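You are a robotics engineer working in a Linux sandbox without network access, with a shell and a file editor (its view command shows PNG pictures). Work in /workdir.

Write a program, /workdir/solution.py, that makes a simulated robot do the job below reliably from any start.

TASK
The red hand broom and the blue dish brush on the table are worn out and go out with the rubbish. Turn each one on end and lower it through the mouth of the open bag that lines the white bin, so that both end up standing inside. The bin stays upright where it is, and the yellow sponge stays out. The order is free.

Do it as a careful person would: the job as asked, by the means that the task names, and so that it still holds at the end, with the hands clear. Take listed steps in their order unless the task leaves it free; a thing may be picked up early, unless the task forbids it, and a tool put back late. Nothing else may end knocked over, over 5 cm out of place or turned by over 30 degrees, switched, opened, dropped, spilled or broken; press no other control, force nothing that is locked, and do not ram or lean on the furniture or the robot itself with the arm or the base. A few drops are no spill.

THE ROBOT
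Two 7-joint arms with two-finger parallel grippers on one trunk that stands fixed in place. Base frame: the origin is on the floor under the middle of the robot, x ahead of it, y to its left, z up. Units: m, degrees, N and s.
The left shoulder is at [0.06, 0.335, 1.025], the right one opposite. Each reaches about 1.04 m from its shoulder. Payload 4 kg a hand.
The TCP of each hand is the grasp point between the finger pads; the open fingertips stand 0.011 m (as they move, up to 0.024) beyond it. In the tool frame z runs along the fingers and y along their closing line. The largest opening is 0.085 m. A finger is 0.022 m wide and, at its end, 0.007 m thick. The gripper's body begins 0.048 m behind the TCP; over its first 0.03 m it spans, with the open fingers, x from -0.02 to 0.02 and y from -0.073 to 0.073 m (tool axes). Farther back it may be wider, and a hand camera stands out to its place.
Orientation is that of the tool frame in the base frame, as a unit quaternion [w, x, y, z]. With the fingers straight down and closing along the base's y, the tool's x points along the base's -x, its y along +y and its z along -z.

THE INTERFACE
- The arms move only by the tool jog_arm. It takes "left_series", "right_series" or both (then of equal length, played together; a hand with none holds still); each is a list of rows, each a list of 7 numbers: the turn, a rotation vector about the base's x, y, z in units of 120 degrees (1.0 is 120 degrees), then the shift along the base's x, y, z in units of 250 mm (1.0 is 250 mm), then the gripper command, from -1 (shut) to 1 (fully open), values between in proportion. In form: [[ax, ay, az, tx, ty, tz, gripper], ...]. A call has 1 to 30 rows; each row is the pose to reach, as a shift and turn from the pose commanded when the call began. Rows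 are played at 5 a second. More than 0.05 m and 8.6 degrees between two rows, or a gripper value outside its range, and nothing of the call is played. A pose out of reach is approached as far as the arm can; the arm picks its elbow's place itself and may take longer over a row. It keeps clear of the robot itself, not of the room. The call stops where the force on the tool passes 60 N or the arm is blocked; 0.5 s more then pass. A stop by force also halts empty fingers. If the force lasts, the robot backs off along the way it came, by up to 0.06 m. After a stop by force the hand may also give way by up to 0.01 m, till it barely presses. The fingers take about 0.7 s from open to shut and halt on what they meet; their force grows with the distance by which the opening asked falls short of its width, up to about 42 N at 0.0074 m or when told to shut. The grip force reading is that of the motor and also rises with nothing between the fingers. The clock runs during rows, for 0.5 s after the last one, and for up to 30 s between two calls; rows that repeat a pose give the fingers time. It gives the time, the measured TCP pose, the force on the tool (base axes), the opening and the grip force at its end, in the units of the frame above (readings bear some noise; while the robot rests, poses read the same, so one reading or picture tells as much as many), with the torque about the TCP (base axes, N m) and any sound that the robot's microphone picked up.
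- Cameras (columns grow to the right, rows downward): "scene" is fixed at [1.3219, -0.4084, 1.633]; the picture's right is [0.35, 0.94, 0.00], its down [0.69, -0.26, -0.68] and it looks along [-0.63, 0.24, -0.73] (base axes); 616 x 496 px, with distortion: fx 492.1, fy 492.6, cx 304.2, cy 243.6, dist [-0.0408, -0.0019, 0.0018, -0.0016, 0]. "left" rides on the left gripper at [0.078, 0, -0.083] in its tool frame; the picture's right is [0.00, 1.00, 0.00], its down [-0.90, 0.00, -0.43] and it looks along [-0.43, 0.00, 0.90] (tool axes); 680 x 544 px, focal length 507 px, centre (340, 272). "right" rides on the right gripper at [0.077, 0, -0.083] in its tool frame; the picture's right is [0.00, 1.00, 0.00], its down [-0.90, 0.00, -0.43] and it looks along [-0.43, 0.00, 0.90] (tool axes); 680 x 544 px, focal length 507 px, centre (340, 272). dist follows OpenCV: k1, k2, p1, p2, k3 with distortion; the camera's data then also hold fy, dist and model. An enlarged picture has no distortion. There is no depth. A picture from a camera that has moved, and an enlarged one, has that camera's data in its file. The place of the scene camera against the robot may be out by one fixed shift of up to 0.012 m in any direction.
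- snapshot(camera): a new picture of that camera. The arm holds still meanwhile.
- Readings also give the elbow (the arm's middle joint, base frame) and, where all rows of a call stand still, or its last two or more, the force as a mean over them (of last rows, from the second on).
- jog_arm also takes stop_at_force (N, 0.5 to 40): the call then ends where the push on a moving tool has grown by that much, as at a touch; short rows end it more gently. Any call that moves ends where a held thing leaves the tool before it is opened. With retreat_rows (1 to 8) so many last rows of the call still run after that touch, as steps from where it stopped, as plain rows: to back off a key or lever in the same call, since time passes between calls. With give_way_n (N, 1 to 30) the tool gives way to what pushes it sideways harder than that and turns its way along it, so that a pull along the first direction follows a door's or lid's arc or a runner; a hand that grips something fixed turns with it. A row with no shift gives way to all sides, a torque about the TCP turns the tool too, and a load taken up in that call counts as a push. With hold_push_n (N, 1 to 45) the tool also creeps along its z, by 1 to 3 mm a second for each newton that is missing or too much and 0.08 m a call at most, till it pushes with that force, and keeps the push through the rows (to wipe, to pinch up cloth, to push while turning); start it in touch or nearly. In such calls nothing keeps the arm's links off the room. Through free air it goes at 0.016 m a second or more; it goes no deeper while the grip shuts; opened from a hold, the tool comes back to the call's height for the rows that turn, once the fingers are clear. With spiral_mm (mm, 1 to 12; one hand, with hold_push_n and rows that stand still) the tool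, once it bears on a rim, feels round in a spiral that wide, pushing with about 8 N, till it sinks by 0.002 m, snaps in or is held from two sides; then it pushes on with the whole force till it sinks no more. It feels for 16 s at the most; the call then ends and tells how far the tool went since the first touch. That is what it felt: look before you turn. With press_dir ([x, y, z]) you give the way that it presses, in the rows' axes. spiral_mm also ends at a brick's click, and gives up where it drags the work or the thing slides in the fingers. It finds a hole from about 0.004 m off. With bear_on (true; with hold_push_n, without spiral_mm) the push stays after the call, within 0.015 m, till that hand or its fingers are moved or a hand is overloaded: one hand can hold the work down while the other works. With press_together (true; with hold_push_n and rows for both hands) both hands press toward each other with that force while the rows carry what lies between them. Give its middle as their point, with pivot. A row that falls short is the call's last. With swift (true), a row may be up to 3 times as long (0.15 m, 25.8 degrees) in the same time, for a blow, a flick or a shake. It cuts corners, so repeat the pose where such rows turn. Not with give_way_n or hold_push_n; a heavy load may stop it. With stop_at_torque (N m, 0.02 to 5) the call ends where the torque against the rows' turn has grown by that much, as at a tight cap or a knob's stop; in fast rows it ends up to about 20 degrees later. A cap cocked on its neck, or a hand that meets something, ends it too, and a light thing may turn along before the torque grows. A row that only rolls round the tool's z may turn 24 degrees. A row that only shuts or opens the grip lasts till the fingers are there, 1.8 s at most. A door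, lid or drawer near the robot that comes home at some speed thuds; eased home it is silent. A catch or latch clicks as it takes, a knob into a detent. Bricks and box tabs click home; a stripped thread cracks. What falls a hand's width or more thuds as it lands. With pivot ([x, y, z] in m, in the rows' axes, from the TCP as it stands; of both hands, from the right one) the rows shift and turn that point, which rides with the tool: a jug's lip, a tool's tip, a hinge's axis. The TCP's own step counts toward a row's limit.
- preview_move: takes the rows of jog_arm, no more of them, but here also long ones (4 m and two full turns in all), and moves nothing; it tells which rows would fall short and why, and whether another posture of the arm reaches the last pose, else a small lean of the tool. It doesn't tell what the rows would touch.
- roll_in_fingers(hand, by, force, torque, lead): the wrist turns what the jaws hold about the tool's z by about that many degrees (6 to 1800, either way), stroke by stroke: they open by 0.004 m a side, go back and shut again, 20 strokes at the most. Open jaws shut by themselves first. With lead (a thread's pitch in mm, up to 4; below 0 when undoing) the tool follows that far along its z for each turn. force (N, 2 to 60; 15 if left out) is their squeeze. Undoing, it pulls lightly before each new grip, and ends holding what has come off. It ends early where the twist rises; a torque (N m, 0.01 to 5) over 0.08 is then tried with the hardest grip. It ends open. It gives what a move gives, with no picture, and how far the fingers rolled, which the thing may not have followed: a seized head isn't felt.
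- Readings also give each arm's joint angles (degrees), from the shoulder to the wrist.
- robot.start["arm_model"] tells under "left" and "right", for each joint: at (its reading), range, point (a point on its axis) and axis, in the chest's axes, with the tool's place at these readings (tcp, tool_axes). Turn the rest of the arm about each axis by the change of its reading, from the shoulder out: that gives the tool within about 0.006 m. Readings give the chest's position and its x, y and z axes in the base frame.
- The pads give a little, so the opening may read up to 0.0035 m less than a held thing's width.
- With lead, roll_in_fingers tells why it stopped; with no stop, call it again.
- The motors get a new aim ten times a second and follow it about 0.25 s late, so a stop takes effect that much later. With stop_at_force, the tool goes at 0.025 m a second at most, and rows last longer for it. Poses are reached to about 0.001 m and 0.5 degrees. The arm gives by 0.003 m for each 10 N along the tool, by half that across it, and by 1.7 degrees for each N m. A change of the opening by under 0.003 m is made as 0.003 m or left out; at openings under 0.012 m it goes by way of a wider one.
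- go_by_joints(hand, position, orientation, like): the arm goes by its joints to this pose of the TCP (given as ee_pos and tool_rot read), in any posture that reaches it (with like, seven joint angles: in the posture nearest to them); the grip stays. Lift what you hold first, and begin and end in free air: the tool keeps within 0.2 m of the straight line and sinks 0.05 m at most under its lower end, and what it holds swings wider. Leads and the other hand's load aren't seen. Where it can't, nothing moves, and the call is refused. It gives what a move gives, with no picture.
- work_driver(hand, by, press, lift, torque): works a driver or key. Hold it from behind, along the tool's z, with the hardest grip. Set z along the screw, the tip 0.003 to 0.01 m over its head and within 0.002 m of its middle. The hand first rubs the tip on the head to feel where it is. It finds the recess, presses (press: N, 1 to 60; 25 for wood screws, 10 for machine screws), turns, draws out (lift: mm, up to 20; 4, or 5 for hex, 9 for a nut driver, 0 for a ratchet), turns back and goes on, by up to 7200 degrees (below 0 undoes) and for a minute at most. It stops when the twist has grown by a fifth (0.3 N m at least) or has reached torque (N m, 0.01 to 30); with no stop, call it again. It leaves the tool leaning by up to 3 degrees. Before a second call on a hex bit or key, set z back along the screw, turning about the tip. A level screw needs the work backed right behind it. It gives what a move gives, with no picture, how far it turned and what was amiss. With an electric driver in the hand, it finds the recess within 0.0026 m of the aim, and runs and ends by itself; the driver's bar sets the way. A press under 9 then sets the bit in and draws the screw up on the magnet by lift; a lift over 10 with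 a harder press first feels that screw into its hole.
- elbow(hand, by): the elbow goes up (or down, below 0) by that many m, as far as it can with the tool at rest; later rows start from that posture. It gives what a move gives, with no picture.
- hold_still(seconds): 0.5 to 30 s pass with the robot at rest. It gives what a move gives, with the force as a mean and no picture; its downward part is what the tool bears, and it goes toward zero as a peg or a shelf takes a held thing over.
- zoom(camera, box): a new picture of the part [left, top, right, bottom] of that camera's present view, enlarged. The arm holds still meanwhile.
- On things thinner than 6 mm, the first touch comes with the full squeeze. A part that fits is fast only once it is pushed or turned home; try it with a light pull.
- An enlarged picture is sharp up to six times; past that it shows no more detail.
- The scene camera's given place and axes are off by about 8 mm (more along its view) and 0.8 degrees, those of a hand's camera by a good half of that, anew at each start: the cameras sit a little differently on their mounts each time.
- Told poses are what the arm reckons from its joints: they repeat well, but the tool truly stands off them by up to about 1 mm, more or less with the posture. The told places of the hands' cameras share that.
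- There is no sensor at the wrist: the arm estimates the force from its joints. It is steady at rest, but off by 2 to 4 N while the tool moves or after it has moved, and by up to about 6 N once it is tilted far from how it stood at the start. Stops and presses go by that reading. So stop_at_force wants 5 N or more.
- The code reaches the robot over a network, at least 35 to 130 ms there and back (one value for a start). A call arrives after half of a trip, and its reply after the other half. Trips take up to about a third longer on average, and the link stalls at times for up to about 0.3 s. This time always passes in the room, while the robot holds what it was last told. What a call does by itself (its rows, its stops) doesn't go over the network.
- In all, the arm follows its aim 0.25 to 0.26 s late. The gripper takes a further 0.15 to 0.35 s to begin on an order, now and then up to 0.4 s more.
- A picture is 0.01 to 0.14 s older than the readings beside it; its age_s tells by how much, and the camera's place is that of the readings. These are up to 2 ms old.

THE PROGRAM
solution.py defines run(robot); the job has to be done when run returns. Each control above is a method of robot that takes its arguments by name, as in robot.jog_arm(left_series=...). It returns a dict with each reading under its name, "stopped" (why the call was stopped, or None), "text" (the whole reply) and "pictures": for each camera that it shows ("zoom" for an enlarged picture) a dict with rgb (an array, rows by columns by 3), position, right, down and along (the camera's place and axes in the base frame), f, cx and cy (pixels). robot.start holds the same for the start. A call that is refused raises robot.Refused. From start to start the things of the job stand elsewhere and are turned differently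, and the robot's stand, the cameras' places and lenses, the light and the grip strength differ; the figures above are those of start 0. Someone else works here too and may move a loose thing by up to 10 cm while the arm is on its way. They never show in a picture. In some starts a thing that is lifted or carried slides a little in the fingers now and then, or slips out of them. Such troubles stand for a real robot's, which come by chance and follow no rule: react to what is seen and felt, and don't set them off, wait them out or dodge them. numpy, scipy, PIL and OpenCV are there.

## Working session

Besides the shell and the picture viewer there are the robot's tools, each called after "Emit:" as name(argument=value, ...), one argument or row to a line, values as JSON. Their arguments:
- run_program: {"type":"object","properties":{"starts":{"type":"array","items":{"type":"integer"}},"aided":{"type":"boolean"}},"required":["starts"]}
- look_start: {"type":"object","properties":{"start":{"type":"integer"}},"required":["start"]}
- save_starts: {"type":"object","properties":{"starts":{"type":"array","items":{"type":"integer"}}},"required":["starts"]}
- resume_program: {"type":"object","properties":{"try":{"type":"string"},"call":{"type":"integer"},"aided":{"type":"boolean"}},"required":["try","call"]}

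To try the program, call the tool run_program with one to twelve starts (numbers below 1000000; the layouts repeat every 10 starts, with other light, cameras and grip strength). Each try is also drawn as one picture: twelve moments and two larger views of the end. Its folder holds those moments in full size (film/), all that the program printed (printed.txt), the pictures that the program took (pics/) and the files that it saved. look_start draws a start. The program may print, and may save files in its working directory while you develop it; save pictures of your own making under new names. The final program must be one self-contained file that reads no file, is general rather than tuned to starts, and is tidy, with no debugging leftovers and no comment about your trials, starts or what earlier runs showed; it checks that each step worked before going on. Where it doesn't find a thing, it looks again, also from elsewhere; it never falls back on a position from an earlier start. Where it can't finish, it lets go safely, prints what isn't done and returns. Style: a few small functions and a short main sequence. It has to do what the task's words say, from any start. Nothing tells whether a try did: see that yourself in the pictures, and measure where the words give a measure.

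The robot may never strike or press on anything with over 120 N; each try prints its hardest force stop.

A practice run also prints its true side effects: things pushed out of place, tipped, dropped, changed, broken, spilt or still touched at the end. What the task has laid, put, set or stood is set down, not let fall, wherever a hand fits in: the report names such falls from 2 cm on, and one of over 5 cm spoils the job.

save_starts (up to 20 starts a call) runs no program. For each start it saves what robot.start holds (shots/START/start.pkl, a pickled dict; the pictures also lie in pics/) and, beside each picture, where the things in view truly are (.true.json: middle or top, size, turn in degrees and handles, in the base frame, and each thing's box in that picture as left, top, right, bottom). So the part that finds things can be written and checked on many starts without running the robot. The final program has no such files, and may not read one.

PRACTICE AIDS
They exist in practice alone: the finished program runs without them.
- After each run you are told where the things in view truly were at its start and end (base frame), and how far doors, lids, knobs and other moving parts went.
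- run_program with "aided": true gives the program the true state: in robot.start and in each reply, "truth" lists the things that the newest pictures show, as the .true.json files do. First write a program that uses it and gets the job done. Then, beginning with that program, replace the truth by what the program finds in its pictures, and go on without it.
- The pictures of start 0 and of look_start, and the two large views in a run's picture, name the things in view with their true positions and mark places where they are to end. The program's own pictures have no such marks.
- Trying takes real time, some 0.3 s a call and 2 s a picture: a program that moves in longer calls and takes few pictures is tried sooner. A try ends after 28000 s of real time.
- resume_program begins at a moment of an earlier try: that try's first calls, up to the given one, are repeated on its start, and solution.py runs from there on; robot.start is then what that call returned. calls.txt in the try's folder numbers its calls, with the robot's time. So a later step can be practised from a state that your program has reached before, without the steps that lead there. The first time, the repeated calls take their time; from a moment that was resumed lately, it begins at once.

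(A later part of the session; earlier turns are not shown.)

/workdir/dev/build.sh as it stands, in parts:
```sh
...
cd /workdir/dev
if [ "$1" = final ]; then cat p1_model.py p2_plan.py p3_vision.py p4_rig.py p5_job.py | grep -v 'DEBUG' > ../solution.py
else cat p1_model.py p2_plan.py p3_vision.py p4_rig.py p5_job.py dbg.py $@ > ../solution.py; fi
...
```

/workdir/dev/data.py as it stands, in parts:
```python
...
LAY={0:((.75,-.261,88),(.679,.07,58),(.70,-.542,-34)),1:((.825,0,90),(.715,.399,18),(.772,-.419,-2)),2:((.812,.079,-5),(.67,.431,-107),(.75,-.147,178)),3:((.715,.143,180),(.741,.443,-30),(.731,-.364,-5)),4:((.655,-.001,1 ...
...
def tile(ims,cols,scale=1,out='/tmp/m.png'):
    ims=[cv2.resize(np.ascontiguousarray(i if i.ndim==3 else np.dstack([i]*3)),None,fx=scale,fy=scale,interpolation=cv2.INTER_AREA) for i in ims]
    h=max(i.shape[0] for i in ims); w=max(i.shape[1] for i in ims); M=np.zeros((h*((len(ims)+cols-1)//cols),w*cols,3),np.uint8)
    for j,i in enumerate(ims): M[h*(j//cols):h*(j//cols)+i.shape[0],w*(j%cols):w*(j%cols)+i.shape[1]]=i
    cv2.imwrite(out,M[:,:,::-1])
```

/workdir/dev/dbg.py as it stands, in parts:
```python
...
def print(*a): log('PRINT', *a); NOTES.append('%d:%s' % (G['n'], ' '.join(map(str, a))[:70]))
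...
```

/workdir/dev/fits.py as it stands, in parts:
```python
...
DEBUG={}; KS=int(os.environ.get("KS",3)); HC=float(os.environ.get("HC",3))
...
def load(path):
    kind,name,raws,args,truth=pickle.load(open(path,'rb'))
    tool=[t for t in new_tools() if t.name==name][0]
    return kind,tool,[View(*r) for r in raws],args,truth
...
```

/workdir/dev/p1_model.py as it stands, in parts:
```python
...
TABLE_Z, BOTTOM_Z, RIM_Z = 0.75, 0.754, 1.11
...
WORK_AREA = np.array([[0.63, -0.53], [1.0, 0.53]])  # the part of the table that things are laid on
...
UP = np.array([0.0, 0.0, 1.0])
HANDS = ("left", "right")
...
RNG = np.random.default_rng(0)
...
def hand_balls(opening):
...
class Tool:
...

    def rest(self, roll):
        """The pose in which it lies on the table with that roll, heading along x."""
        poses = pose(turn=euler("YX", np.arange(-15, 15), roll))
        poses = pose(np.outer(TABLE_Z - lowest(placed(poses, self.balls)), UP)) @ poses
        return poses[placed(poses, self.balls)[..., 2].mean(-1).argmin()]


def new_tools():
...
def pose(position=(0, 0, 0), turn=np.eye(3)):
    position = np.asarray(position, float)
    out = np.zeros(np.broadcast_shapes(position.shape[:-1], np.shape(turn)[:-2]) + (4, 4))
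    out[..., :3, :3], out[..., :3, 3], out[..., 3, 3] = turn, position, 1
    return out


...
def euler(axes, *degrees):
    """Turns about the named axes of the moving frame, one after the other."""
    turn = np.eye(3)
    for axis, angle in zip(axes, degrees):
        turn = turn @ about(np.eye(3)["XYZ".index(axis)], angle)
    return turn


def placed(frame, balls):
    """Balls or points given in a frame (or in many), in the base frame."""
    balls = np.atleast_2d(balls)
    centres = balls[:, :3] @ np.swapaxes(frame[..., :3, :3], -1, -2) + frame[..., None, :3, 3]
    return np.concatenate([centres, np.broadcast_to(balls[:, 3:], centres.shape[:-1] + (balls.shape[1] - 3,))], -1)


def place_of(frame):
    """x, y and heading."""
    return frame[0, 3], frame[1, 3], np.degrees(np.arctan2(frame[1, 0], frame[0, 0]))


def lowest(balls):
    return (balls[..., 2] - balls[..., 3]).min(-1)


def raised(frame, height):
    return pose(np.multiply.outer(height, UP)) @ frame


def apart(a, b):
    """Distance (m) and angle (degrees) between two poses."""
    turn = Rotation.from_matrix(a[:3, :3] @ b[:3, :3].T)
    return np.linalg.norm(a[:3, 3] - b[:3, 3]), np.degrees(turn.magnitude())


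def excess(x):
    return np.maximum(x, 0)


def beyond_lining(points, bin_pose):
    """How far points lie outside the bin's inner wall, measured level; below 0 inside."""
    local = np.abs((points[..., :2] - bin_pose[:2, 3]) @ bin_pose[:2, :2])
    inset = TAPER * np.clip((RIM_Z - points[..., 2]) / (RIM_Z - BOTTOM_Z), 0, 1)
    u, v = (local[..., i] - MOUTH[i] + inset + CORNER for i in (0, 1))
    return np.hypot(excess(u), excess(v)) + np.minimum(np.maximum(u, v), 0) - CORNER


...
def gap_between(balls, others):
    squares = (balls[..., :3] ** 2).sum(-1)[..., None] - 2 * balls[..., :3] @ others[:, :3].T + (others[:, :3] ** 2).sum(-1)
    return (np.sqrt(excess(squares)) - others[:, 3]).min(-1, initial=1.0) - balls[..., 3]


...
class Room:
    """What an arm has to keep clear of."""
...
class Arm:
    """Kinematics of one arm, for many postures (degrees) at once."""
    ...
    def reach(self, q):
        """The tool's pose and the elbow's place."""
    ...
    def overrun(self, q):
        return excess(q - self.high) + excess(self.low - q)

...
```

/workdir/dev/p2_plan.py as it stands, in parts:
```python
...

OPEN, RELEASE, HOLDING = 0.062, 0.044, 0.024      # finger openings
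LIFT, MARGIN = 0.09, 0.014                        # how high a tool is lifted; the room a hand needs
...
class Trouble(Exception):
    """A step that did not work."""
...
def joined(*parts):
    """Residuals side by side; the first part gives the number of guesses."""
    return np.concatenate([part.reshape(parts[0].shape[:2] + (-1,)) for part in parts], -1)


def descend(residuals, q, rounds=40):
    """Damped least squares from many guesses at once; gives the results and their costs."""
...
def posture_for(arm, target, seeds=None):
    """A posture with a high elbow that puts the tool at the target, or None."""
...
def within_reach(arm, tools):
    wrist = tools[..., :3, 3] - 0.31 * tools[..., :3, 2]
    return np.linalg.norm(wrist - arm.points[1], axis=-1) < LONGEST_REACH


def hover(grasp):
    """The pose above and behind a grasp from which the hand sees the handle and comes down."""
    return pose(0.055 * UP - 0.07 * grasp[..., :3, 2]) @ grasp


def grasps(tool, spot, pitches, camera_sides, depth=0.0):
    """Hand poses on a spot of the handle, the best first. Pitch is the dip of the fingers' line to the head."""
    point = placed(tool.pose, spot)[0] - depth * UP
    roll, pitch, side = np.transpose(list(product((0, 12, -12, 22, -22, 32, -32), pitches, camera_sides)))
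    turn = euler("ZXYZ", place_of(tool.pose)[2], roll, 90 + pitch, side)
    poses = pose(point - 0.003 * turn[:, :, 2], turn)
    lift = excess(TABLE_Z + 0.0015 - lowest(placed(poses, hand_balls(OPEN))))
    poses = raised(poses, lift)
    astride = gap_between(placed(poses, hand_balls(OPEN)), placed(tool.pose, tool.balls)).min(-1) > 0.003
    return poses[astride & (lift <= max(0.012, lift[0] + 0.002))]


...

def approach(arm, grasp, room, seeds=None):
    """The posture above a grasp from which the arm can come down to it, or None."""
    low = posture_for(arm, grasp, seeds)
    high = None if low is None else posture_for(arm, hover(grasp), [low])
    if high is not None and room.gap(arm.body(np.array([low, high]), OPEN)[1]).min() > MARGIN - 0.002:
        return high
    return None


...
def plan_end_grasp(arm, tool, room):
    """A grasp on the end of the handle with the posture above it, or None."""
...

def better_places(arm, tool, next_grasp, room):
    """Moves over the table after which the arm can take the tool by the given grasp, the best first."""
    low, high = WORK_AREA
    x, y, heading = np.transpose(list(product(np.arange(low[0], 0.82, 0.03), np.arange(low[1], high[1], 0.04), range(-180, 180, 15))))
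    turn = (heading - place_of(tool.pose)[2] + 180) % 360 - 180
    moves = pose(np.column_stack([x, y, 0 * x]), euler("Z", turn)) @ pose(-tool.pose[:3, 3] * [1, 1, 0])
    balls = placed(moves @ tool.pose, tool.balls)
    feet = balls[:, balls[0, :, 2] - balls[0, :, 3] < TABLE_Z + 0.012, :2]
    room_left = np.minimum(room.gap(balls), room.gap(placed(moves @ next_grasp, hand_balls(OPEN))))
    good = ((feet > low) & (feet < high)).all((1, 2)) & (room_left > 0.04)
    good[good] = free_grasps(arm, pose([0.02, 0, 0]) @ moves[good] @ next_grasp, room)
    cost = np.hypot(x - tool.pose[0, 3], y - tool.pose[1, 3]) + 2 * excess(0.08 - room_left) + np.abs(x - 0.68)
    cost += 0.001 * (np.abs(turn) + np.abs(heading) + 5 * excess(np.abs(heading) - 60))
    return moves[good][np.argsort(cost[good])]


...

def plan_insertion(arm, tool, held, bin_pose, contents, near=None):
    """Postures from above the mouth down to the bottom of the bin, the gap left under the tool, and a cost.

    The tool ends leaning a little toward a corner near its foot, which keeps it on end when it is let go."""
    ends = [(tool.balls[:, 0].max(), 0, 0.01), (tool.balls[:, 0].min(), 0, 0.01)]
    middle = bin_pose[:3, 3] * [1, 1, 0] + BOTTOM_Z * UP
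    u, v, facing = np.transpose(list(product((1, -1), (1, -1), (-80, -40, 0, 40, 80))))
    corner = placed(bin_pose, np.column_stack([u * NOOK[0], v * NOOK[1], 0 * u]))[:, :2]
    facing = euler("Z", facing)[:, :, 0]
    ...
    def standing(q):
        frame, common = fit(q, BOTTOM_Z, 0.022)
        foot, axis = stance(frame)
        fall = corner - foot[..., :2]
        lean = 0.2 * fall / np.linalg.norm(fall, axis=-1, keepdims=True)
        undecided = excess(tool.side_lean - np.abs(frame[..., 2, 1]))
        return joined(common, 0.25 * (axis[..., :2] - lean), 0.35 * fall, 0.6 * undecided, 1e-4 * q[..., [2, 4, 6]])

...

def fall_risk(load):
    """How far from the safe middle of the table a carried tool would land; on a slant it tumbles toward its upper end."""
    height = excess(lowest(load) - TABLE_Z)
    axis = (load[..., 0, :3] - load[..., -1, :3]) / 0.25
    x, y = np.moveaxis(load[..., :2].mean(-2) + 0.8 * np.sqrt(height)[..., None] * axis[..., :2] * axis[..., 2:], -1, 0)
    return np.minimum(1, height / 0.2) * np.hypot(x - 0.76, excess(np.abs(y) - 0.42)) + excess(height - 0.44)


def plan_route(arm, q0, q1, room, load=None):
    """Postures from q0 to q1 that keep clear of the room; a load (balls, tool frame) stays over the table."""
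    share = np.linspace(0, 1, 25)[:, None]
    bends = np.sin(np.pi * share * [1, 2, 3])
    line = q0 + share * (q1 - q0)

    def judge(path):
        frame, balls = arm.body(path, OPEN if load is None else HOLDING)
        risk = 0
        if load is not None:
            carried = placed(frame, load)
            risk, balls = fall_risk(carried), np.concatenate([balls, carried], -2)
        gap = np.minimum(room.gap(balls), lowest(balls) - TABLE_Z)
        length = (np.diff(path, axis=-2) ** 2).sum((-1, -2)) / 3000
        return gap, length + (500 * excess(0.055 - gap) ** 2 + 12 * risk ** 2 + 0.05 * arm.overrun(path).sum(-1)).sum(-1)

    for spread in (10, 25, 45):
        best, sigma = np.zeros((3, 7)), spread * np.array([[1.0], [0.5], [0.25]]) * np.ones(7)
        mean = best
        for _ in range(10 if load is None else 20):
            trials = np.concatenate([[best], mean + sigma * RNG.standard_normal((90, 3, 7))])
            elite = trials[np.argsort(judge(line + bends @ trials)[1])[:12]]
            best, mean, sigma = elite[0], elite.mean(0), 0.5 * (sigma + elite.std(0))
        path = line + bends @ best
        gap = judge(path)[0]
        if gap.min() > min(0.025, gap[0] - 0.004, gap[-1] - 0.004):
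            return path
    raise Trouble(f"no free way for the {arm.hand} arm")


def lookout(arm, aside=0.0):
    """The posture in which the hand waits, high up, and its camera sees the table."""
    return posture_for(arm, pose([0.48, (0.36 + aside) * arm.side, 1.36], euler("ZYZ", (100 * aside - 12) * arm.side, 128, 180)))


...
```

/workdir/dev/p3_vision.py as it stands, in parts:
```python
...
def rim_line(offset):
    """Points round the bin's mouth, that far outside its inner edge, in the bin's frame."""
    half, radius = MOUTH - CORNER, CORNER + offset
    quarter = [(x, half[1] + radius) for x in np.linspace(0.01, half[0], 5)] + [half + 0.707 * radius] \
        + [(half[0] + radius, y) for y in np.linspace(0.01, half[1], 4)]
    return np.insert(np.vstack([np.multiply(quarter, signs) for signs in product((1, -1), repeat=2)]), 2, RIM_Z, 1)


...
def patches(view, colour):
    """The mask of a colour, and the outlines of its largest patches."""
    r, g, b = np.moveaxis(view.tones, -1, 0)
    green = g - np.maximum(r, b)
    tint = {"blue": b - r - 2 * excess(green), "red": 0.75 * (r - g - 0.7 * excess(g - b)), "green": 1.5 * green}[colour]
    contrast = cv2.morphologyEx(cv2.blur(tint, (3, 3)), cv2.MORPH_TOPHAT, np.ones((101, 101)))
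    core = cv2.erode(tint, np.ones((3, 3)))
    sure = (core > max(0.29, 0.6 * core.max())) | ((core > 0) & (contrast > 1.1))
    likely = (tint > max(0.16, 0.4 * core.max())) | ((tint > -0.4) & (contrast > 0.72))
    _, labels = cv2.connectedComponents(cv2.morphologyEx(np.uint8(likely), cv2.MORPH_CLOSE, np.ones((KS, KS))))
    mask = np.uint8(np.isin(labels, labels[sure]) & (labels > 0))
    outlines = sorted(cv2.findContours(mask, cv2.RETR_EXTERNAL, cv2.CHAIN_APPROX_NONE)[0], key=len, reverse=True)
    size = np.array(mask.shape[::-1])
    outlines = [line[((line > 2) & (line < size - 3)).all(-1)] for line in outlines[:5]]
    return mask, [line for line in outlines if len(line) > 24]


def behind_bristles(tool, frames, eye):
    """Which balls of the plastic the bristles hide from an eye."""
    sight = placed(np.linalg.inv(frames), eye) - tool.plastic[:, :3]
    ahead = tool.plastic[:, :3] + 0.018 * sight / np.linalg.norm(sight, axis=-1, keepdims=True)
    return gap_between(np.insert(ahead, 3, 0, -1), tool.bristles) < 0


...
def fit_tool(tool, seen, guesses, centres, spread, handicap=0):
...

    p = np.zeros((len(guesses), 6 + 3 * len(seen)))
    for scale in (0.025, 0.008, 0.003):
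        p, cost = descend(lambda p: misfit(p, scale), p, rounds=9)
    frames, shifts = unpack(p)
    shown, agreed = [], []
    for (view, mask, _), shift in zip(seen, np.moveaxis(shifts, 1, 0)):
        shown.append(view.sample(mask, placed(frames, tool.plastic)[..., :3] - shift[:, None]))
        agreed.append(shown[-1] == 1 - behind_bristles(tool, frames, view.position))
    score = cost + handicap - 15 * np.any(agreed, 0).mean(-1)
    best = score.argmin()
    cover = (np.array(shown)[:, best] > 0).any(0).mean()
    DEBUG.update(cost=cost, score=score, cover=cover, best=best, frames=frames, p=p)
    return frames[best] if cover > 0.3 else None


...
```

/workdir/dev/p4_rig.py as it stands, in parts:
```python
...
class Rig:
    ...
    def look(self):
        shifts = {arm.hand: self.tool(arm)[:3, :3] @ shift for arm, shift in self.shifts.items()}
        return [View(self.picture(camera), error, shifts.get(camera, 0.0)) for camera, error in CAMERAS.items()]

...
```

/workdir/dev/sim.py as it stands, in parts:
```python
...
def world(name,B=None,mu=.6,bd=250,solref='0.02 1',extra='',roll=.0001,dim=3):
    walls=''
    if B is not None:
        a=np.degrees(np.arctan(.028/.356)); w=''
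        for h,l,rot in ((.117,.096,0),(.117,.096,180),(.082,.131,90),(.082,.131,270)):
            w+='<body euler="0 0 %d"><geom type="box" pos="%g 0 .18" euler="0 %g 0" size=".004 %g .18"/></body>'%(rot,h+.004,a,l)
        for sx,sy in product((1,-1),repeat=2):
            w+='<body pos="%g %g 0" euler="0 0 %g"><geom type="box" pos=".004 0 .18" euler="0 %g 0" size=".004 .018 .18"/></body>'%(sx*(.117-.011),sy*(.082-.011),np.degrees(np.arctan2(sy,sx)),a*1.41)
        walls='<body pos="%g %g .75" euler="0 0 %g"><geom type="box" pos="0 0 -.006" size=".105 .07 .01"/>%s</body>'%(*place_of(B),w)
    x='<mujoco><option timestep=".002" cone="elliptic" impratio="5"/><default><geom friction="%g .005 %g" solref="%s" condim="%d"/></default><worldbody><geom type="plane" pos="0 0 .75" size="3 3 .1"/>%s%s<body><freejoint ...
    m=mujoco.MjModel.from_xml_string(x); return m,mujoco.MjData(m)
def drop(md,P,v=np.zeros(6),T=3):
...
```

```bash
cd /workdir/dev; python3 - <<'E'
s=open('p3_vision.py').read()
s=s.replace("agreed.append(shown[-1] == 1 - behind_bristles(tool, frames, view.position))","agreed.append(np.where(behind_bristles(tool, frames, view.position), 0.8 * (shown[-1] >= 0), shown[-1] > 0))")
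s=s.replace("15 * np.any(agreed, 0)","15 * np.max(agreed, 0)")
open('p3_vision.py','w').write(s)
E
export OMP_NUM_THREADS=1 OPENBLAS_NUM_THREADS=1; for k in 3 7; do KS=$k python3 t_all.py '02[38]_*' table rolled;  KS=$k python3 t_all.py '02[38]_*' table up; done; grep -E " (2[7-9]|3[0-6]) (table|hand)|DROP|PRINT" ../runs/028_start6/log.txt | cut -c1-170 | tail -22
```

```text
028_s4/26 hand  h [-6  3 45] tilt   0/ 90 at [0.73 0.36 0.77] cost 15 cov 0.53 marg  0.6
028_s4/32 hand  h [153  92   0] tilt 177/177 at [0.78 0.34 0.78] cost 21 cov 0.66 marg  0.1
028_s4/33 hand* h [156  79   0] tilt 177/177 at [0.78 0.34 0.78] cost 23 cov 0.72 marg  1.4
028_s5/45 hand* h [-8 16  0] tilt 177/177 at [0.72 0.39 0.78] cost  6 cov 0.53 marg  7.7
028_s6/30 hand* h [  3 -69  -7] tilt 177/ 90 at [0.66 0.35 0.77] cost  7 cov 0.49 marg  0.6
028_s6/31 hand* h [  0 -69  -7] tilt 177/ 90 at [0.66 0.35 0.77] cost  6 cov 0.52 marg  3.5
028_s6/35 hand* h [ -79 -111    0] tilt 177/177 at [0.66 0.4  0.78] cost 14 cov 0.70 marg  0.2
7 of 86 rms [25.341 21.055  5.407] median 4.9 cover pct [0.375 0.534 0.625] t 0.5

0 of 170 rms [3.968 3.558 0.628] median 4.7 cover pct [0.523 1.    1.   ] t 0.5
028_s13/24 hand  h [ -1 -21  52] tilt   1/177 at [0.68 0.57 0.78] cost 10 cov 0.94 marg  4.5
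028_s4/26 hand  h [-6  3 45] tilt   0/ 90 at [0.73 0.36 0.77] cost 15 cov 0.53 marg  0.6
028_s6/30 hand* h [  3 -69  -7] tilt 177/ 90 at [0.66 0.35 0.77] cost  7 cov 0.49 marg  0.3
028_s6/31 hand* h [  0 -69  -7] tilt 177/ 90 at [0.66 0.35 0.77] cost  6 cov 0.55 marg  3.5
4 of 86 rms [ 3.563 11.472  7.778] median 4.5 cover pct [0.364 0.545 0.625] t 0.5

0 of 170 rms [4.075 3.537 0.63 ] median 4.7 cover pct [0.534 1.    1.   ] t 0.4
[ 26  48.6] PRINT the dish brush is not in the hand
[ 53  94.9] DROP dish brush | 0.755 -0.001 1.231 | -0.12 -0.1 0.89 | 0.400 | [[0.729, -0.001, 0.817]]
[ 53  94.9] PRINT the right arm stopped: practice drop
[143 233.1] DROP dish brush | 0.801 0.263 1.235 | -0.06 0.37 0.98 | 0.370 | [[0.729, -0.001, 0.817]]
[143 233.1] PRINT the left arm stopped: practice drop
[163 263.2] 27 hand alpha -135 tcp [-43.  14.  23.] -> None w [(0.0218, 27.1)] NONE cover 0.34 truth [0.869, 0.426, 0.772]
[167 265.2] 28 hand alpha -135 tcp [-43.  14.  23.] -> None w [(0.0218, 26.6)] NONE cover 0.27 truth [0.869, 0.426, 0.861]
[173 275.7] 29 hand alpha -135 tcp [-43.  14.  23.] -> None w [(0.0218, 27.1)] NONE cover 0.08 truth [0.647, 0.298, 0.876]
[180 283.6] 30 table hand broom [0.635 0.446 0.781] yaw   96 tilt 177 lean 87 cost 6 cov 0.53 marg 2.5 | err [-24  99  13] true yaw -94 tilt 90 !!ERR
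[188 298.0] 31 table hand broom [0.633 0.445 0.781] yaw   95 tilt 177 lean 87 cost 6 cov 0.52 marg 2.1 | err [-26  98  13] true yaw -94 tilt 90 !!ERR
[194 304.7] 32 hand alpha -87 tcp [-46.  -0.   8.] -> alpha -32 tcp [-44.   0.   1.] w [(0.0218, 26.8)] [0.634 0.423 0.737] yaw   98 tilt 122 lean 32 cost 8 cov 0.83 marg
[198 306.8] 33 hand alpha -87 tcp [-46.  -0.   8.] -> alpha -33 tcp [-47.   0.   2.] w [(0.0218, 27.0)] [0.634 0.427 0.827] yaw   95 tilt 123 lean 33 cost 7 cov 0.80 marg
[204 321.1] 34 hand alpha -33 tcp [-47.   0.   2.] -> alpha -31 tcp [-45.   0.  -1.] w [(0.0218, 26.8)] [0.735 0.412 0.862] yaw   42 tilt 121 lean 31 cost 9 cov 0.84 marg
[211 329.6] 35 table hand broom [0.666 0.388 0.789] yaw -123 tilt   0 lean 90 cost 11 cov 0.58 marg 0.0 | err [  3 -11   9] true yaw -124 tilt 177
[217 342.1] 36 table hand broom [0.667 0.401 0.781] yaw -122 tilt 177 lean 87 cost 10 cov 0.66 marg 1.8 | err [4 2 1] true yaw -124 tilt 177
[267 406.8] DROP dish brush | 0.701 0.263 1.217 | 0.15 0.27 1.0 | 0.349 | [[0.728, -0.004, 0.817]]
[267 406.8] PRINT the left arm stopped: practice drop
[275 423.0] PRINT !! MOVED rubbish bin [0.775, 0.0, 0.93] [0.774, -0.003, 0.93] 91.0 0
[280 427.6] PRINT no hand can take the hand broom where it lies
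[293 453.5] PRINT no hand can take the hand broom where it lies
[296 465.1] PRINT Not done: the hand broom is not in the bin.
```

```bash
cd /workdir/dev; sed -i 's/(KS, KS)/(5, 5)/; s/-= HC \*/-= 3 */' p3_vision.py; cat > s_drop.py <<'E'
from sim import *
R=np.random.default_rng(0)
def att(lean,dirn=-90): return euler('ZYX',dirn,90+lean+R.normal()*3,R.uniform(0,360))
for name,tool in zip(('dish','broom'),new_tools()):
  for sr,mu in(('0.02 1',.6),('0.006 1',.6),('0.006 .5',.8)):
    md=world(name,bd=400,solref=sr,mu=mu); row=[]
    for h,lean in((.04,0),(.04,45),(.3,0),(.3,20),(.3,45),(.3,70),(.3,90)):
        D=[]
        for k in range(30):
            P=pose(turn=att(lean)); P=raised(P,.75+h-lowest(placed(P,tool.balls))); D.append(drop(md,P,T=2.5)[:2,3])
        D=np.array(D); row.append('h%.2f l%d: sx %3.0f y %4.0f±%3.0f'%(h,lean,1000*D[:,0].std(),1000*D[:,1].mean(),1000*D[:,1].std()))
    print(name,sr,' | '.join(row))
E
python3 s_drop.py
```

```text
dish 0.02 1 h0.04 l0: sx 102 y  -31±110 | h0.04 l45: sx   9 y  -57±  5 | h0.30 l0: sx 111 y   -8±107 | h0.30 l20: sx  39 y -109± 10 | h0.30 l45: sx  23 y  -72± 10 | h0.30 l70: sx  12 y  -19±  4 | h0.30 l90: sx  10 y   -2±  2
dish 0.006 1 h0.04 l0: sx  91 y   12±113 | h0.04 l45: sx  22 y  -58±  7 | h0.30 l0: sx  99 y    6±109 | h0.30 l20: sx  45 y -105± 10 | h0.30 l45: sx  26 y  -77±  8 | h0.30 l70: sx  20 y  -27±  7 | h0.30 l90: sx  46 y   -8±  7
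dish 0.006 .5 h0.04 l0: sx 106 y   -5±100 | h0.04 l45: sx  24 y  -60±  7 | h0.30 l0: sx 111 y  -19±103 | h0.30 l20: sx  46 y -115± 10 | h0.30 l45: sx  31 y -106± 11 | h0.30 l70: sx  60 y  -45± 19 | h0.30 l90: sx  63 y  -14± 20
broom 0.02 1 h0.04 l0: sx   2 y    1±  8 | h0.04 l45: sx  20 y  -70±  9 | h0.30 l0: sx   2 y    1±  7 | h0.30 l20: sx  76 y  -97± 65 | h0.30 l45: sx  25 y  -80± 12 | h0.30 l70: sx  44 y  -21±  7 | h0.30 l90: sx  15 y    0±  3
broom 0.006 1 h0.04 l0: sx  28 y   14± 67 | h0.04 l45: sx  24 y  -65±  9 | h0.30 l0: sx  72 y    0±125 | h0.30 l20: sx  76 y  -36±134 | h0.30 l45: sx  55 y  -85± 12 | h0.30 l70: sx  41 y  -24± 12 | h0.30 l90: sx  52 y   -0±  4
broom 0.006 .5 h0.04 l0: sx  44 y    2± 95 | h0.04 l45: sx  27 y  -71±  8 | h0.30 l0: sx  78 y   11±169 | h0.30 l20: sx 113 y  -48±122 | h0.30 l45: sx  65 y -109± 21 | h0.30 l70: sx  62 y  -35± 18 | h0.30 l90: sx  90 y    2± 15
```

```bash
cd /workdir/dev; python3 - <<'E'
from fits import *
st,v=look(0); print(np.array(st['arm_model']['right']['range']).T)
import json
for i in range(10):
    t=json.load(open(glob.glob('/workdir/shots/%d/pics/*scene*.true.json'%i)[0]))['things']; print(i,LAY[i][0],[x['centre'][:2] for x in t if x['name']=='sponge'],end=' | ')
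E
grep -h "left the tool" -B4 ../runs/02[0-7]_*/log.txt | grep -E "left the tool" | cut -c1-70 | wc -l
```

```text
[[-175. -126. -175.    2. -175. -117. -175.]
 [ 175.  126.  175.  145.  175.  117.  175.]]
0 (0.75, -0.261, 88) [] | 1 (0.825, 0, 90) [] | 2 (0.812, 0.079, -5) [] | 3 (0.715, 0.143, 180) [] | 4 (0.655, -0.001, 115) [] | 5 (0.732, -0.069, 173) [] | 6 (0.775, 0, 90) [] | 7 (0.825, 0, 90) [] | 8 (0.793, 0.034, 3) [] | 9 (0.663, -0.079, 176) [] | 14
```

```bash
cd /workdir/dev; python3 - <<'E'
s=open('p2_plan.py').read()
def sub(a,b,new):
    global s
    i=s.index(a); j=s.index(b); s=s[:i]+new+s[j:]
s=s.replace("OPEN, RELEASE, HOLDING = 0.062,","OPEN, RELEASE, HOLDING = 0.066,")
sub('def grasps(','def approach(','''def grasps(tool, spot, pitches, camera_sides, skews=(0,), depth=0.0):
    """Hand poses on a spot of the handle, the best first. Pitch is the angle from the fingers' line to the head."""
    point = placed(tool.pose, spot)[0] - depth * UP
    rolls = (0, 12, -12, 22, -22, 32, -32) + (60, -60, 90, -90) * tool.propped()
    skew, roll, pitch, side = np.transpose(list(product(skews, rolls, pitches, camera_sides)))
    turn = euler("ZYXYZ", place_of(tool.pose)[2] + skew, -np.degrees(np.arcsin(tool.pose[2, 0])), roll, 90 + pitch, side)
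    poses = pose(point - 0.003 * turn[:, :, 2], turn)
    lift = excess(TABLE_Z + 0.0015 - lowest(placed(poses, hand_balls(OPEN))))
    poses = pose(np.outer(lift, UP)) @ poses
    astride = gap_between(placed(poses, hand_balls(OPEN)), placed(tool.pose, tool.balls)).min(-1) > 0.003
    return poses[astride & (lift <= max(0.013, min(0.018, lift[0] + 0.002)))]


def hold_of(tool, grasp):
    """The tool's pose in the hand once the pads have turned it square to their closing line."""
    held = np.linalg.inv(grasp) @ tool.pose
    square = Rotation.align_vectors(held[:3, 0] * [1, 0, 1], held[:3, 0])[0]
    return pose(turn=square.as_matrix()) @ held


def free_grasps(arm, poses, room):
    """Which of the grasps are in reach and leave the hand room, on the way down too."""
    way = np.stack([poses, hover(poses), raised(poses, LIFT)])
    balls = placed(way, hand_balls(OPEN))
    return (within_reach(arm, way) & (room.gap(balls) > MARGIN) & (lowest(balls) > TABLE_Z - 0.002)).all(0)


''')
sub('def better_places(','def plan_insertion(','''def better_places(arm, lying, next_grasp, room):
    """Poses on the table in which the arm can take a lying tool by the given grasp, the best first."""
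    low, high = WORK_AREA
    x, y, heading = np.transpose(list(product(np.arange(low[0], 0.82, 0.03), np.arange(low[1], high[1], 0.04), range(-180, 180, 15))))
    turn = (heading - place_of(lying.pose)[2] + 180) % 360 - 180
    moves = pose(np.column_stack([x, y, 0 * x]), euler("Z", turn)) @ pose(-lying.pose[:3, 3] * [1, 1, 0])
    balls = placed(moves @ lying.pose, lying.balls)
    feet = balls[:, balls[0, :, 2] - balls[0, :, 3] < TABLE_Z + 0.012, :2]
    room_left = np.minimum(room.gap(balls), room.gap(placed(moves @ next_grasp, hand_balls(OPEN))))
    good = ((feet > low) & (feet < high)).all((1, 2)) & (room_left > 0.04)
    good[good] = free_grasps(arm, pose([0.02, 0, 0]) @ moves[good] @ next_grasp, room)
    cost = np.hypot(x - lying.pose[0, 3], y - lying.pose[1, 3]) + 2 * excess(0.08 - room_left) + np.abs(x - 0.68)
    cost += 0.001 * (np.abs(turn) + np.abs(heading) + 5 * excess(np.abs(heading) - 60))
    return moves[good][np.argsort(cost[good])] @ lying.pose


def plan_relaying(arms, tool, places, room):
    """A way to lay the tool at one of the places: the arm, its grasp and posture, and the same for the new place; or None."""
    for skews, hold, arm in product([(0,), (22, -22, 42, -42)], tool.holds, arms):
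        poses = grasps(tool, hold, (90, 75, 105, 60, 120, 45, 135, 32, 148), (0, 180), skews)
        for grasp in poses[free_grasps(arm, poses, room)][:30]:
            targets = places[:300] @ np.linalg.inv(hold_of(tool, grasp))
            targets = targets[free_grasps(arm, targets, room)][:3]
            q = approach(arm, grasp, room) if len(targets) else None
            for target in () if q is None else targets:
                q_new = approach(arm, target, room)
                if q_new is not None and np.abs(q_new - q).max() < 230:
                    return arm, grasp, q, target, q_new
    return None


''')
s=s.replace('''        lean = 0.2 * fall / np.linalg.norm(fall, axis=-1, keepdims=True)
        undecided = excess(tool.side_lean - np.abs(frame[..., 2, 1]))
        return joined(common, 0.25 * (axis[..., :2] - lean), 0.35 * fall, 0.6 * undecided, 1e-4 * q[..., [2, 4, 6]])''','''        lean = tool.lean * fall / np.linalg.norm(fall, axis=-1, keepdims=True)
        return joined(common, 0.3 * (axis[..., :2] - lean), 0.35 * fall, 1e-4 * q[..., [2, 4, 6]])''')
sub('def fall_risk(','def plan_route(','''def axis_of(load):
    """The direction from a tool's head to the end of its handle."""
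    axis = load[..., 0, :3] - load[..., -1, :3]
    return axis / np.linalg.norm(axis, axis=-1, keepdims=True)


def fall_risk(load):
    """How far from the safe middle of the table a carried tool would come to lie; it topples toward its upper end."""
    axis, middle = axis_of(load), load[..., :3].mean(-2)
    height = excess(middle[..., 2] - TABLE_Z)
    way = axis[..., :2] / np.hypot(0.2, np.linalg.norm(axis[..., :2], axis=-1, keepdims=True))
    x, y = np.moveaxis(middle[..., :2] + (0.1 + 0.15 * height[..., None]) * axis[..., 2:] * way, -1, 0)
    scatter = 0.15 * (1 - (way ** 2).sum(-1)) + 0.2 * height
    return np.minimum(1, height / 0.2) * np.sqrt((x - 0.75) ** 2 + excess(np.abs(y) - 0.42) ** 2 + scatter ** 2) + excess(height - 0.55)


def beside_bin(arm, q0, q1, room, load):
    """A posture between two others with the load turned on end low over the table, its handle still tilted back; or None."""
    def residuals(q):
        frame, body = arm.body(q, HOLDING)
        carried = placed(frame, load)
        gap = room.gap(np.concatenate([body, carried], -2))
        return joined(lowest(carried) - TABLE_Z - 0.06, 0.2 * (axis_of(carried) - [-0.5, 0, 0.87]) * [1, 0.5, 1], 2 * excess(0.075 - gap),
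                      0.5 * (carried[..., 0].mean(-1) - 0.82), 0.02 * arm.overrun(q), 1.5e-4 * (q - q1), 1.5e-4 * (q - q0))

    q, cost = descend(residuals, [np.r_[q0[:4], wrist[4:]] for wrist in (q0, q1, (q0 + q1) / 2)])
    DEBUG.update(stage=np.sqrt(cost))
    return q[cost.argmin()] if cost.min() < 0.08 ** 2 else None


''')
open('p2_plan.py','w').write(s)
s=open('p1_model.py').read()
s=s.replace('''    def rest(self, roll):''','''    def propped(self):
        """Whether it leans on something and does not lie."""
        return bool(abs(self.pose[2, 0]) > 0.35)

    def rest(self, roll):''')
open('p1_model.py','w').write(s)
E
cat > t_route.py <<'E'
from sim import *
from multiprocessing import Pool
def draw(img,arm,path,tool,held,B):
    F=arm.reach(path)[0]; S=330
    top=lambda p:(int(230-p[1]*S),int(290-(p[0]-.35)*S)); side=lambda p:(int(470+(p[0]-.45)*S),int(290-(p[2]-.7)*S))
    cv2.rectangle(img,top((.57,.65)),top((1.15,-.65)),(120,120,120)); cv2.line(img,side((.57,0,.75)),side((1.1,0,.75)),(120,120,120)); cv2.line(img,side((.57,0,1.11)),side((1.1,0,1.11)),(60,60,120))
    for p in placed(B,rim_line(0)): cv2.circle(img,top(p),1,(255,255,255))
    for i,f in enumerate(F[::2]):
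        e=placed(f@held,[(-.13,0,0),(.13,0,0)]); c=(255,10*i,0)
        for pr in (top,side): cv2.line(img,pr(e[0]),pr(e[1]),c,1); cv2.circle(img,pr(e[1]),3,c,-1)
CASES=((0,0,1,None),(0,1,1,None),(1,0,1,None),(3,1,0,None),(8,0,1,(.69,-.29,63)),(9,0,1,None),(6,0,1,None),(4,1,0,(.66,.43,0)))
def setup(case):
    i,k,h,tp=case; st,v=look(i); arm=Arm(HANDS[h],st); x,y,yaw=LAY[i][0]; B=pose([x,y,0],euler('Z',yaw)); tool=new_tools()[k]; x,y,yaw=tp or LAY[i][2-k]
    tool.pose=pose([x,y,(.77,.789)[k]],euler('Z',yaw)); room=Room(B,np.zeros((0,4))); g,q=plan_end_grasp(arm,tool,room); held=np.linalg.inv(g)@tool.pose
    q0=posture_for(arm,raised(g,LIFT),[q]); q1=plan_insertion(arm,tool,held,B,np.zeros((0,4)))[0][0]; return arm,tool,held,B,room,q0,q1
def outcome(E,B,tool):
    c=E[:3,3]
    if beyond_lining(c,B)<0 and c[2]<1.05: return 'in' if c[2]>.845 else 'flat'
    if c[2]>1: return 'rim'
    if c[0]<.58 or abs(c[1])>.66: return 'floor'
    if c[2]>.81: return 'lean'
    return 'far' if c[0]>.92 else 'ok'
def drops(arm,path,tool,held,B,n=120,seed=0):
    R=np.random.default_rng(seed); F=arm.reach(path)[0]; dt=np.array([max(d/.04,a/8)/5 for d,a in (apart(a,b) for a,b in zip(F,F[1:]))])+1e-6
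    W=[world('dish' if tool.name[0]=='d' else 'broom',B,bd=400,solref=sr,mu=mu,binmu=.2) for sr,mu in(('0.02 1',.6),('0.006 1',.6),('0.006 .5',.8))]; out=[]
    for j in range(n):
        k=R.choice(len(dt),p=dt/dt.sum()); P=F[k]@held; v=((F[k+1]@held)[:3,3]-P[:3,3])/dt[k]
        out.append(drop(W[j%3],P@pose(turn=Rotation.from_rotvec(R.normal(size=3)*.08).as_matrix()),np.r_[v,R.normal(size=3)*.5],T=2))
    return out,dt.sum()
def one(case):
    arm,tool,held,B,room,q0,q1=setup(case); load=placed(held,tool.balls); t=time.time()
    qs=beside_bin(arm,q0,q1,room,load) if 'direct' not in sys.argv else None
    path=plan_route(arm,q0,q1,room,load) if qs is None else np.vstack([plan_route(arm,q0,qs,room,load),plan_route(arm,qs,q1,room,load)[1:]]); t=time.time()-t
    E,T=drops(arm,path,tool,held,B); o=[outcome(e,B,tool) for e in E]
    img=np.zeros((300,690,3),np.uint8); draw(img,arm,path,tool,held,B)
    return img,'%s t %.1f dur %.1f %s %s %s %s %s'%(case[:2],t,T,{k:o.count(k) for k in sorted(set(o))},DEBUG.get('stage'),q0.round().astype(int),qs is not None and qs.round().astype(int),q1.round().astype(int)),[(case[0],case[1],e) for e in E]
if __name__=='__main__':
    R=Pool(2).map(one,CASES,1); print('\n'.join(r[1] for r in R)); tile([r[0] for r in R],2); pickle.dump(sum([r[2] for r in R],[]),open('/tmp/landings.pkl','wb'))
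E
python3 - <<'E'
s=open('/workdir/dev/sim.py').read()
s=s.replace("dim=3):","dim=3,binmu=None):").replace("    x='<mujoco>","    if binmu: walls=walls.replace('<geom ','<geom priority=\"1\" friction=\"%g .005 .0001\" '%binmu)\n    x='<mujoco>")
open('/workdir/dev/sim.py','w').write(s)
E
export OMP_NUM_THREADS=1 OPENBLAS_NUM_THREADS=1; python3 t_route.py direct | cut -c1-120; python3 t_route.py
```

```text
(0, 0) t 0.5 dur 5.5 {'flat': 17, 'floor': 5, 'in': 5, 'ok': 91, 'rim': 2} None [ -6  35   0 117 118  20  40] False [-28
(0, 1) t 0.5 dur 5.2 {'far': 1, 'flat': 1, 'floor': 2, 'in': 8, 'lean': 2, 'ok': 106} None [ 19  38   1  94 -52  29 -98]
(1, 0) t 0.4 dur 5.2 {'flat': 6, 'floor': 1, 'in': 2, 'ok': 111} None [ -3  37  12 112  49 -16 135] False [ 18  40  35  
(3, 1) t 0.5 dur 5.0 {'far': 18, 'flat': 1, 'in': 10, 'lean': 1, 'ok': 90} None [-30  39   2  92 -52  43 -82] False [ 62
(8, 0) t 0.5 dur 5.1 {'flat': 7, 'in': 8, 'lean': 1, 'ok': 104} None [-25  48   1  85 -52  59 -59] False [ 23  37   3  2
(9, 0) t 0.5 dur 5.9 {'far': 2, 'flat': 15, 'in': 9, 'ok': 94} None [-37  35   0 117 -78  40 -44] False [  7   6 -15  70
(6, 0) t 0.5 dur 5.2 {'flat': 8, 'in': 1, 'ok': 111} None [ 15  39   4 106  79  30  59] False [ 11  35 -19  25  -9  68  
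(4, 1) t 0.4 dur 6.5 {'far': 4, 'in': 9, 'ok': 107} None [ -42   26  -32  125  -58   -4 -104] False [ 18   4 -20  74  24
(0, 0) t 1.1 dur 10.1 {'far': 4, 'flat': 6, 'floor': 1, 'in': 6, 'ok': 103} [0.079 0.021 0.021] [ -6  35   0 117 118  20  40] [ 11  57 -42  68  43   6  30] [-28  23 -38  49 -13  61  38]
(0, 1) t 1.1 dur 10.1 {'far': 1, 'floor': 1, 'in': 4, 'lean': 3, 'ok': 111} [0.037 0.027 0.027] [ 19  38   1  94 -52  29 -98] [ 29  50 -12  69  15  -4  22] [-36  23 -46  51 -17  59  43]
(1, 0) t 1.0 dur 7.3 {'flat': 5, 'in': 1, 'lean': 1, 'ok': 113} [0.034 0.033 0.029] [ -3  37  12 112  49 -16 135] [-35  53 -45  75 -29  42 128] [ 18  40  35  20 -63  74  41]
(3, 1) t 1.0 dur 8.3 {'far': 9, 'flat': 1, 'floor': 15, 'in': 7, 'ok': 88} [0.018 0.018 0.018] [-30  39   2  92 -52  43 -82] [  4  55  54  62 -10  31 -78] [ 62  24  53  49  16  65 -45]
(8, 0) t 1.0 dur 9.6 {'flat': 4, 'in': 5, 'ok': 111} [0.025 0.025 0.025] [-25  48   1  85 -52  59 -59] [ 15  44  41  97 -35 -14 -25] [ 23  37   3  20 -14  66  13]
(9, 0) t 1.0 dur 8.7 {'far': 5, 'flat': 4, 'in': 4, 'ok': 107} [0.021 0.021 0.021] [-37  35   0 117 -78  40 -44] [  3  40  22 100 -36 -25 -10] [  7   6 -15  70  -6  44  11]
(6, 0) t 1.0 dur 11.1 {'flat': 11, 'in': 1, 'ok': 108} [0.027 0.021 0.027] [ 15  39   4 106  79  30  59] [43 65 -7 41  6  9 34] [ 11  35 -19  25  -9  68  26]
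(4, 1) t 1.0 dur 12.4 {'floor': 21, 'in': 5, 'ok': 94} [0.037 0.022 0.022] [ -42   26  -32  125  -58   -4 -104] [-23  44  15  81   0 -13 -36] [ 18   4 -20  74  24  37 -24]
```

View /tmp/m.png

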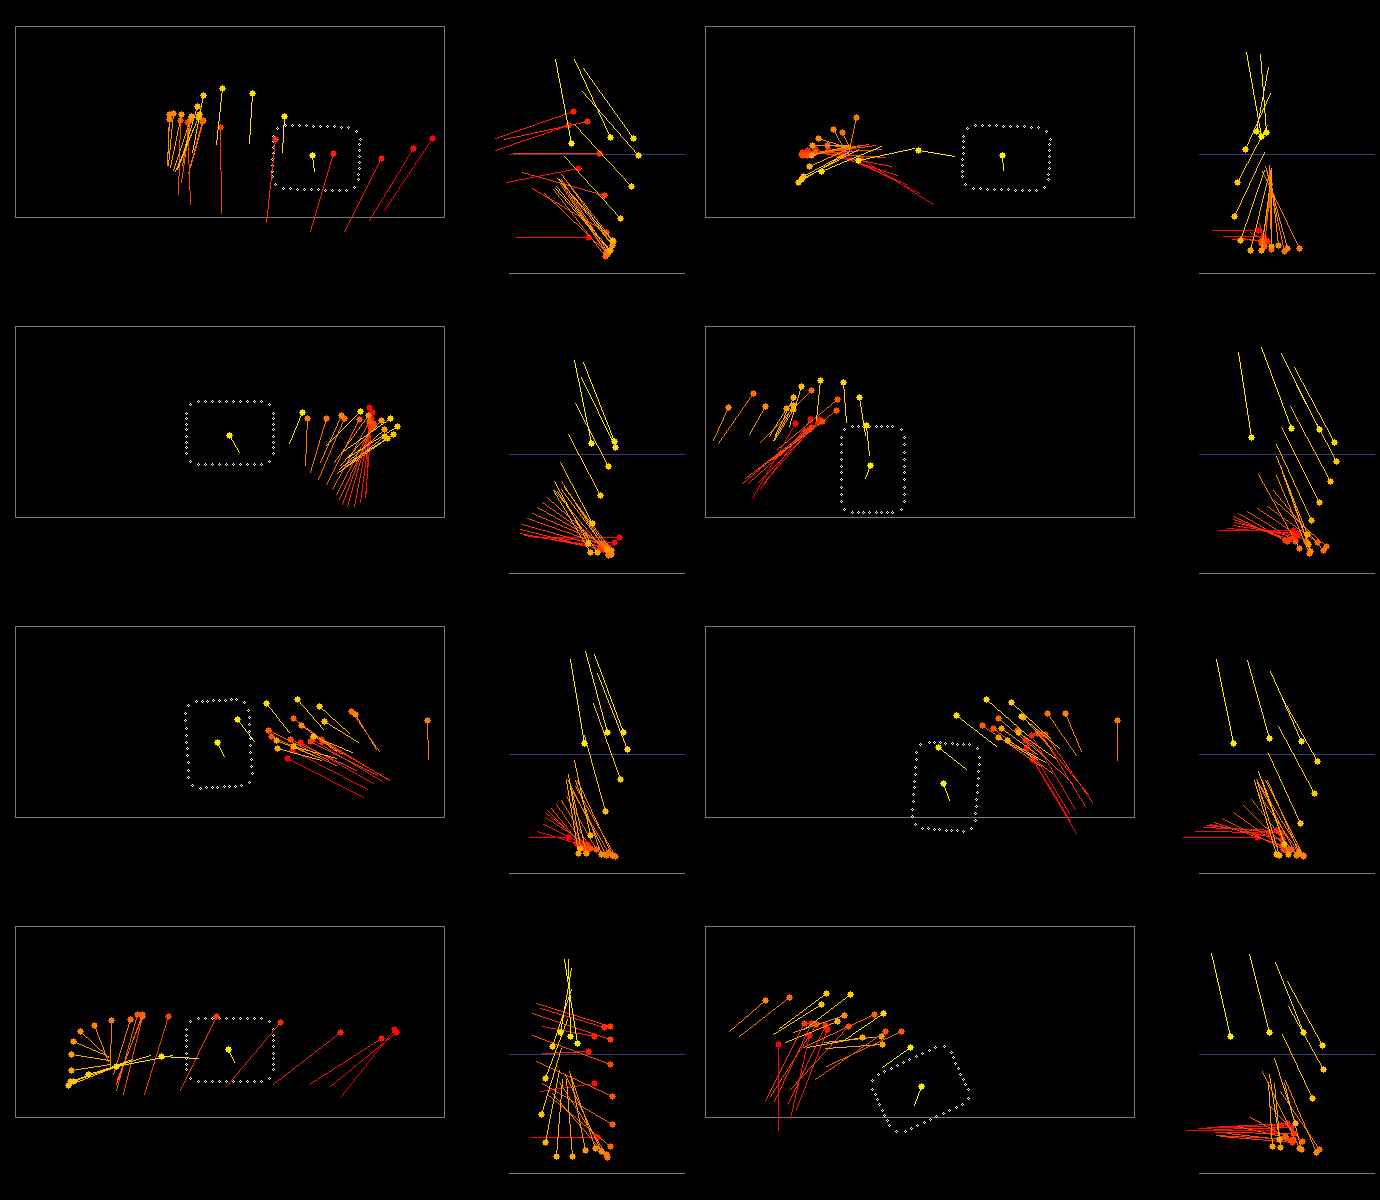

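```bash
cd /workdir/dev; python3 - <<'E'
s=open('p2_plan.py').read()
def sub(a,b,new):
    global s
    i=s.index(a); j=s.index(b); s=s[:i]+new+s[j:]
sub('def axis_of(','def lookout(','''def fall_risk(load, bin_pose):
    """How badly a carried tool would fall: it topples toward its upper end, and is safest in the middle of the table."""
    axis, middle = load[..., 0, :3] - load[..., -1, :3], load[..., :3].mean(-2)
    axis /= np.linalg.norm(axis, axis=-1, keepdims=True)
    height = excess(middle[..., 2] - TABLE_Z)
    way = axis[..., :2] / np.hypot(0.2, np.linalg.norm(axis[..., :2], axis=-1, keepdims=True))
    x, y = np.moveaxis(middle[..., :2] + (0.1 + 0.15 * height[..., None]) * axis[..., 2:] * way, -1, 0)
    scatter = 0.12 * (1 - (way ** 2).sum(-1)) + 0.2 * height
    astray = (x - 0.75) ** 2 + excess(np.abs(y) - 0.42) ** 2 + scatter ** 2
    on_bin = np.clip(1 - beyond_lining(load, bin_pose) / 0.1, 0, 1).mean(-1)
    return np.minimum(1, height / 0.2) ** 2 * (astray + PB * on_bin) + excess(height - 0.55) ** 2


def plan_route(arm, q0, q1, room, load=None):
    """Postures from q0 to q1 that keep clear of the room; a load (balls, tool frame) stays over the table."""
    share = np.linspace(0, 1, 25)[:, None]
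    bends = np.sin(np.pi * share * [1, 2, 3])
    line = q0 + share * (q1 - q0)

    def judge(path):
        frame, balls = arm.body(path, OPEN if load is None else HOLDING)
        risk = 0
        if load is not None:
            carried = placed(frame, load)
            strides = np.linalg.norm(np.gradient(frame, axis=-3) * [5, 5, 5, 25], axis=(-1, -2))
            risk, balls = strides * fall_risk(carried, room.bin_pose), np.concatenate([balls, carried], -2)
        gap = np.minimum(room.gap(balls), lowest(balls) - TABLE_Z)
        length = (np.diff(path, axis=-2) ** 2).sum((-1, -2)) / 3000
        return gap, length + (500 * excess(0.055 - gap) ** 2 + PW * risk + 0.05 * arm.overrun(path).sum(-1)).sum(-1)

    for spread in (10, 25, 45):
        best, sigma = np.zeros((3, 7)), spread * np.array([[1.0], [0.5], [0.25]]) * np.ones(7)
        mean = best
        for _ in range(10 if load is None else PN):
            trials = np.concatenate([[best], mean + sigma * RNG.standard_normal((90, 3, 7))])
            elite = trials[np.argsort(judge(line + bends @ trials)[1])[:12]]
            best, mean, sigma = elite[0], elite.mean(0), 0.7 * sigma + 0.3 * elite.std(0)
        path = line + bends @ best
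        gap = judge(path)[0]
        if gap.min() > min(0.025, gap[0] - 0.004, gap[-1] - 0.004):
            return path
    raise Trouble(f"no free way for the {arm.hand} arm")


''')
open('p2_plan.py','w').write(s)
s=open('t_route.py').read()
s=s.replace("qs=beside_bin(arm,q0,q1,room,load) if 'direct' not in sys.argv else None","qs=None").replace("n=120","n=200").replace("'%s t %.1f dur %.1f %s %s %s %s %s'%(case[:2],t,T,{k:o.count(k) for k in sorted(set(o))},DEBUG.get('stage'),q0.round().astype(int),qs is not None and qs.round().astype(int),q1.round().astype(int))","(t,T,o)")
s=s.replace("print('\\n'.join(r[1] for r in R))","O=sum([r[1][2] for r in R],[]); print('t %.1f dur %.1f'%tuple(np.mean([r[1][:2] for r in R],0)),{k:round(100*O.count(k)/len(O),1) for k in sorted(set(O))},[round(100*np.mean([x not in('ok','in') for x in r[1][2]])) for r in R])")
open('t_route.py','w').write(s)
E
sed -i 's/^DEBUG={};.*/DEBUG={}; PB,PW,PN=eval(os.environ.get("P","0.05,10,30"))/' fits.py
export OMP_NUM_THREADS=1 OPENBLAS_NUM_THREADS=1; for p in 0,0,20 0,10,30 0.05,10,30 0.15,10,30 0.05,30,40 ; do echo $p; P=$p python3 t_route.py; done
```

```text
0,0,20
t 0.5 dur 4.7 {'far': 0.9, 'flat': 8.9, 'floor': 4.4, 'in': 11.0, 'lean': 0.9, 'ok': 73.8, 'rim': 0.1} [40, 29, 9, 2, 8, 16, 14, 4]
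0,10,30
t 0.8 dur 5.1 {'far': 4.7, 'flat': 10.1, 'floor': 0.6, 'in': 6.8, 'lean': 1.9, 'ok': 76.1} [50, 10, 12, 16, 12, 14, 18, 5]
0.05,10,30
t 0.8 dur 5.3 {'far': 1.7, 'flat': 4.2, 'floor': 0.8, 'in': 5.8, 'lean': 2.6, 'ok': 84.9, 'rim': 0.1} [18, 8, 6, 6, 4, 16, 9, 8]
0.15,10,30
t 0.8 dur 5.4 {'far': 2.1, 'flat': 3.1, 'floor': 1.0, 'in': 5.2, 'lean': 3.2, 'ok': 85.4, 'rim': 0.1} [15, 9, 5, 7, 2, 16, 11, 10]
0.05,30,40
t 1.1 dur 5.2 {'far': 1.8, 'flat': 4.6, 'floor': 0.6, 'in': 5.5, 'lean': 2.6, 'ok': 84.8, 'rim': 0.1} [18, 6, 9, 6, 4, 15, 10, 10]
```

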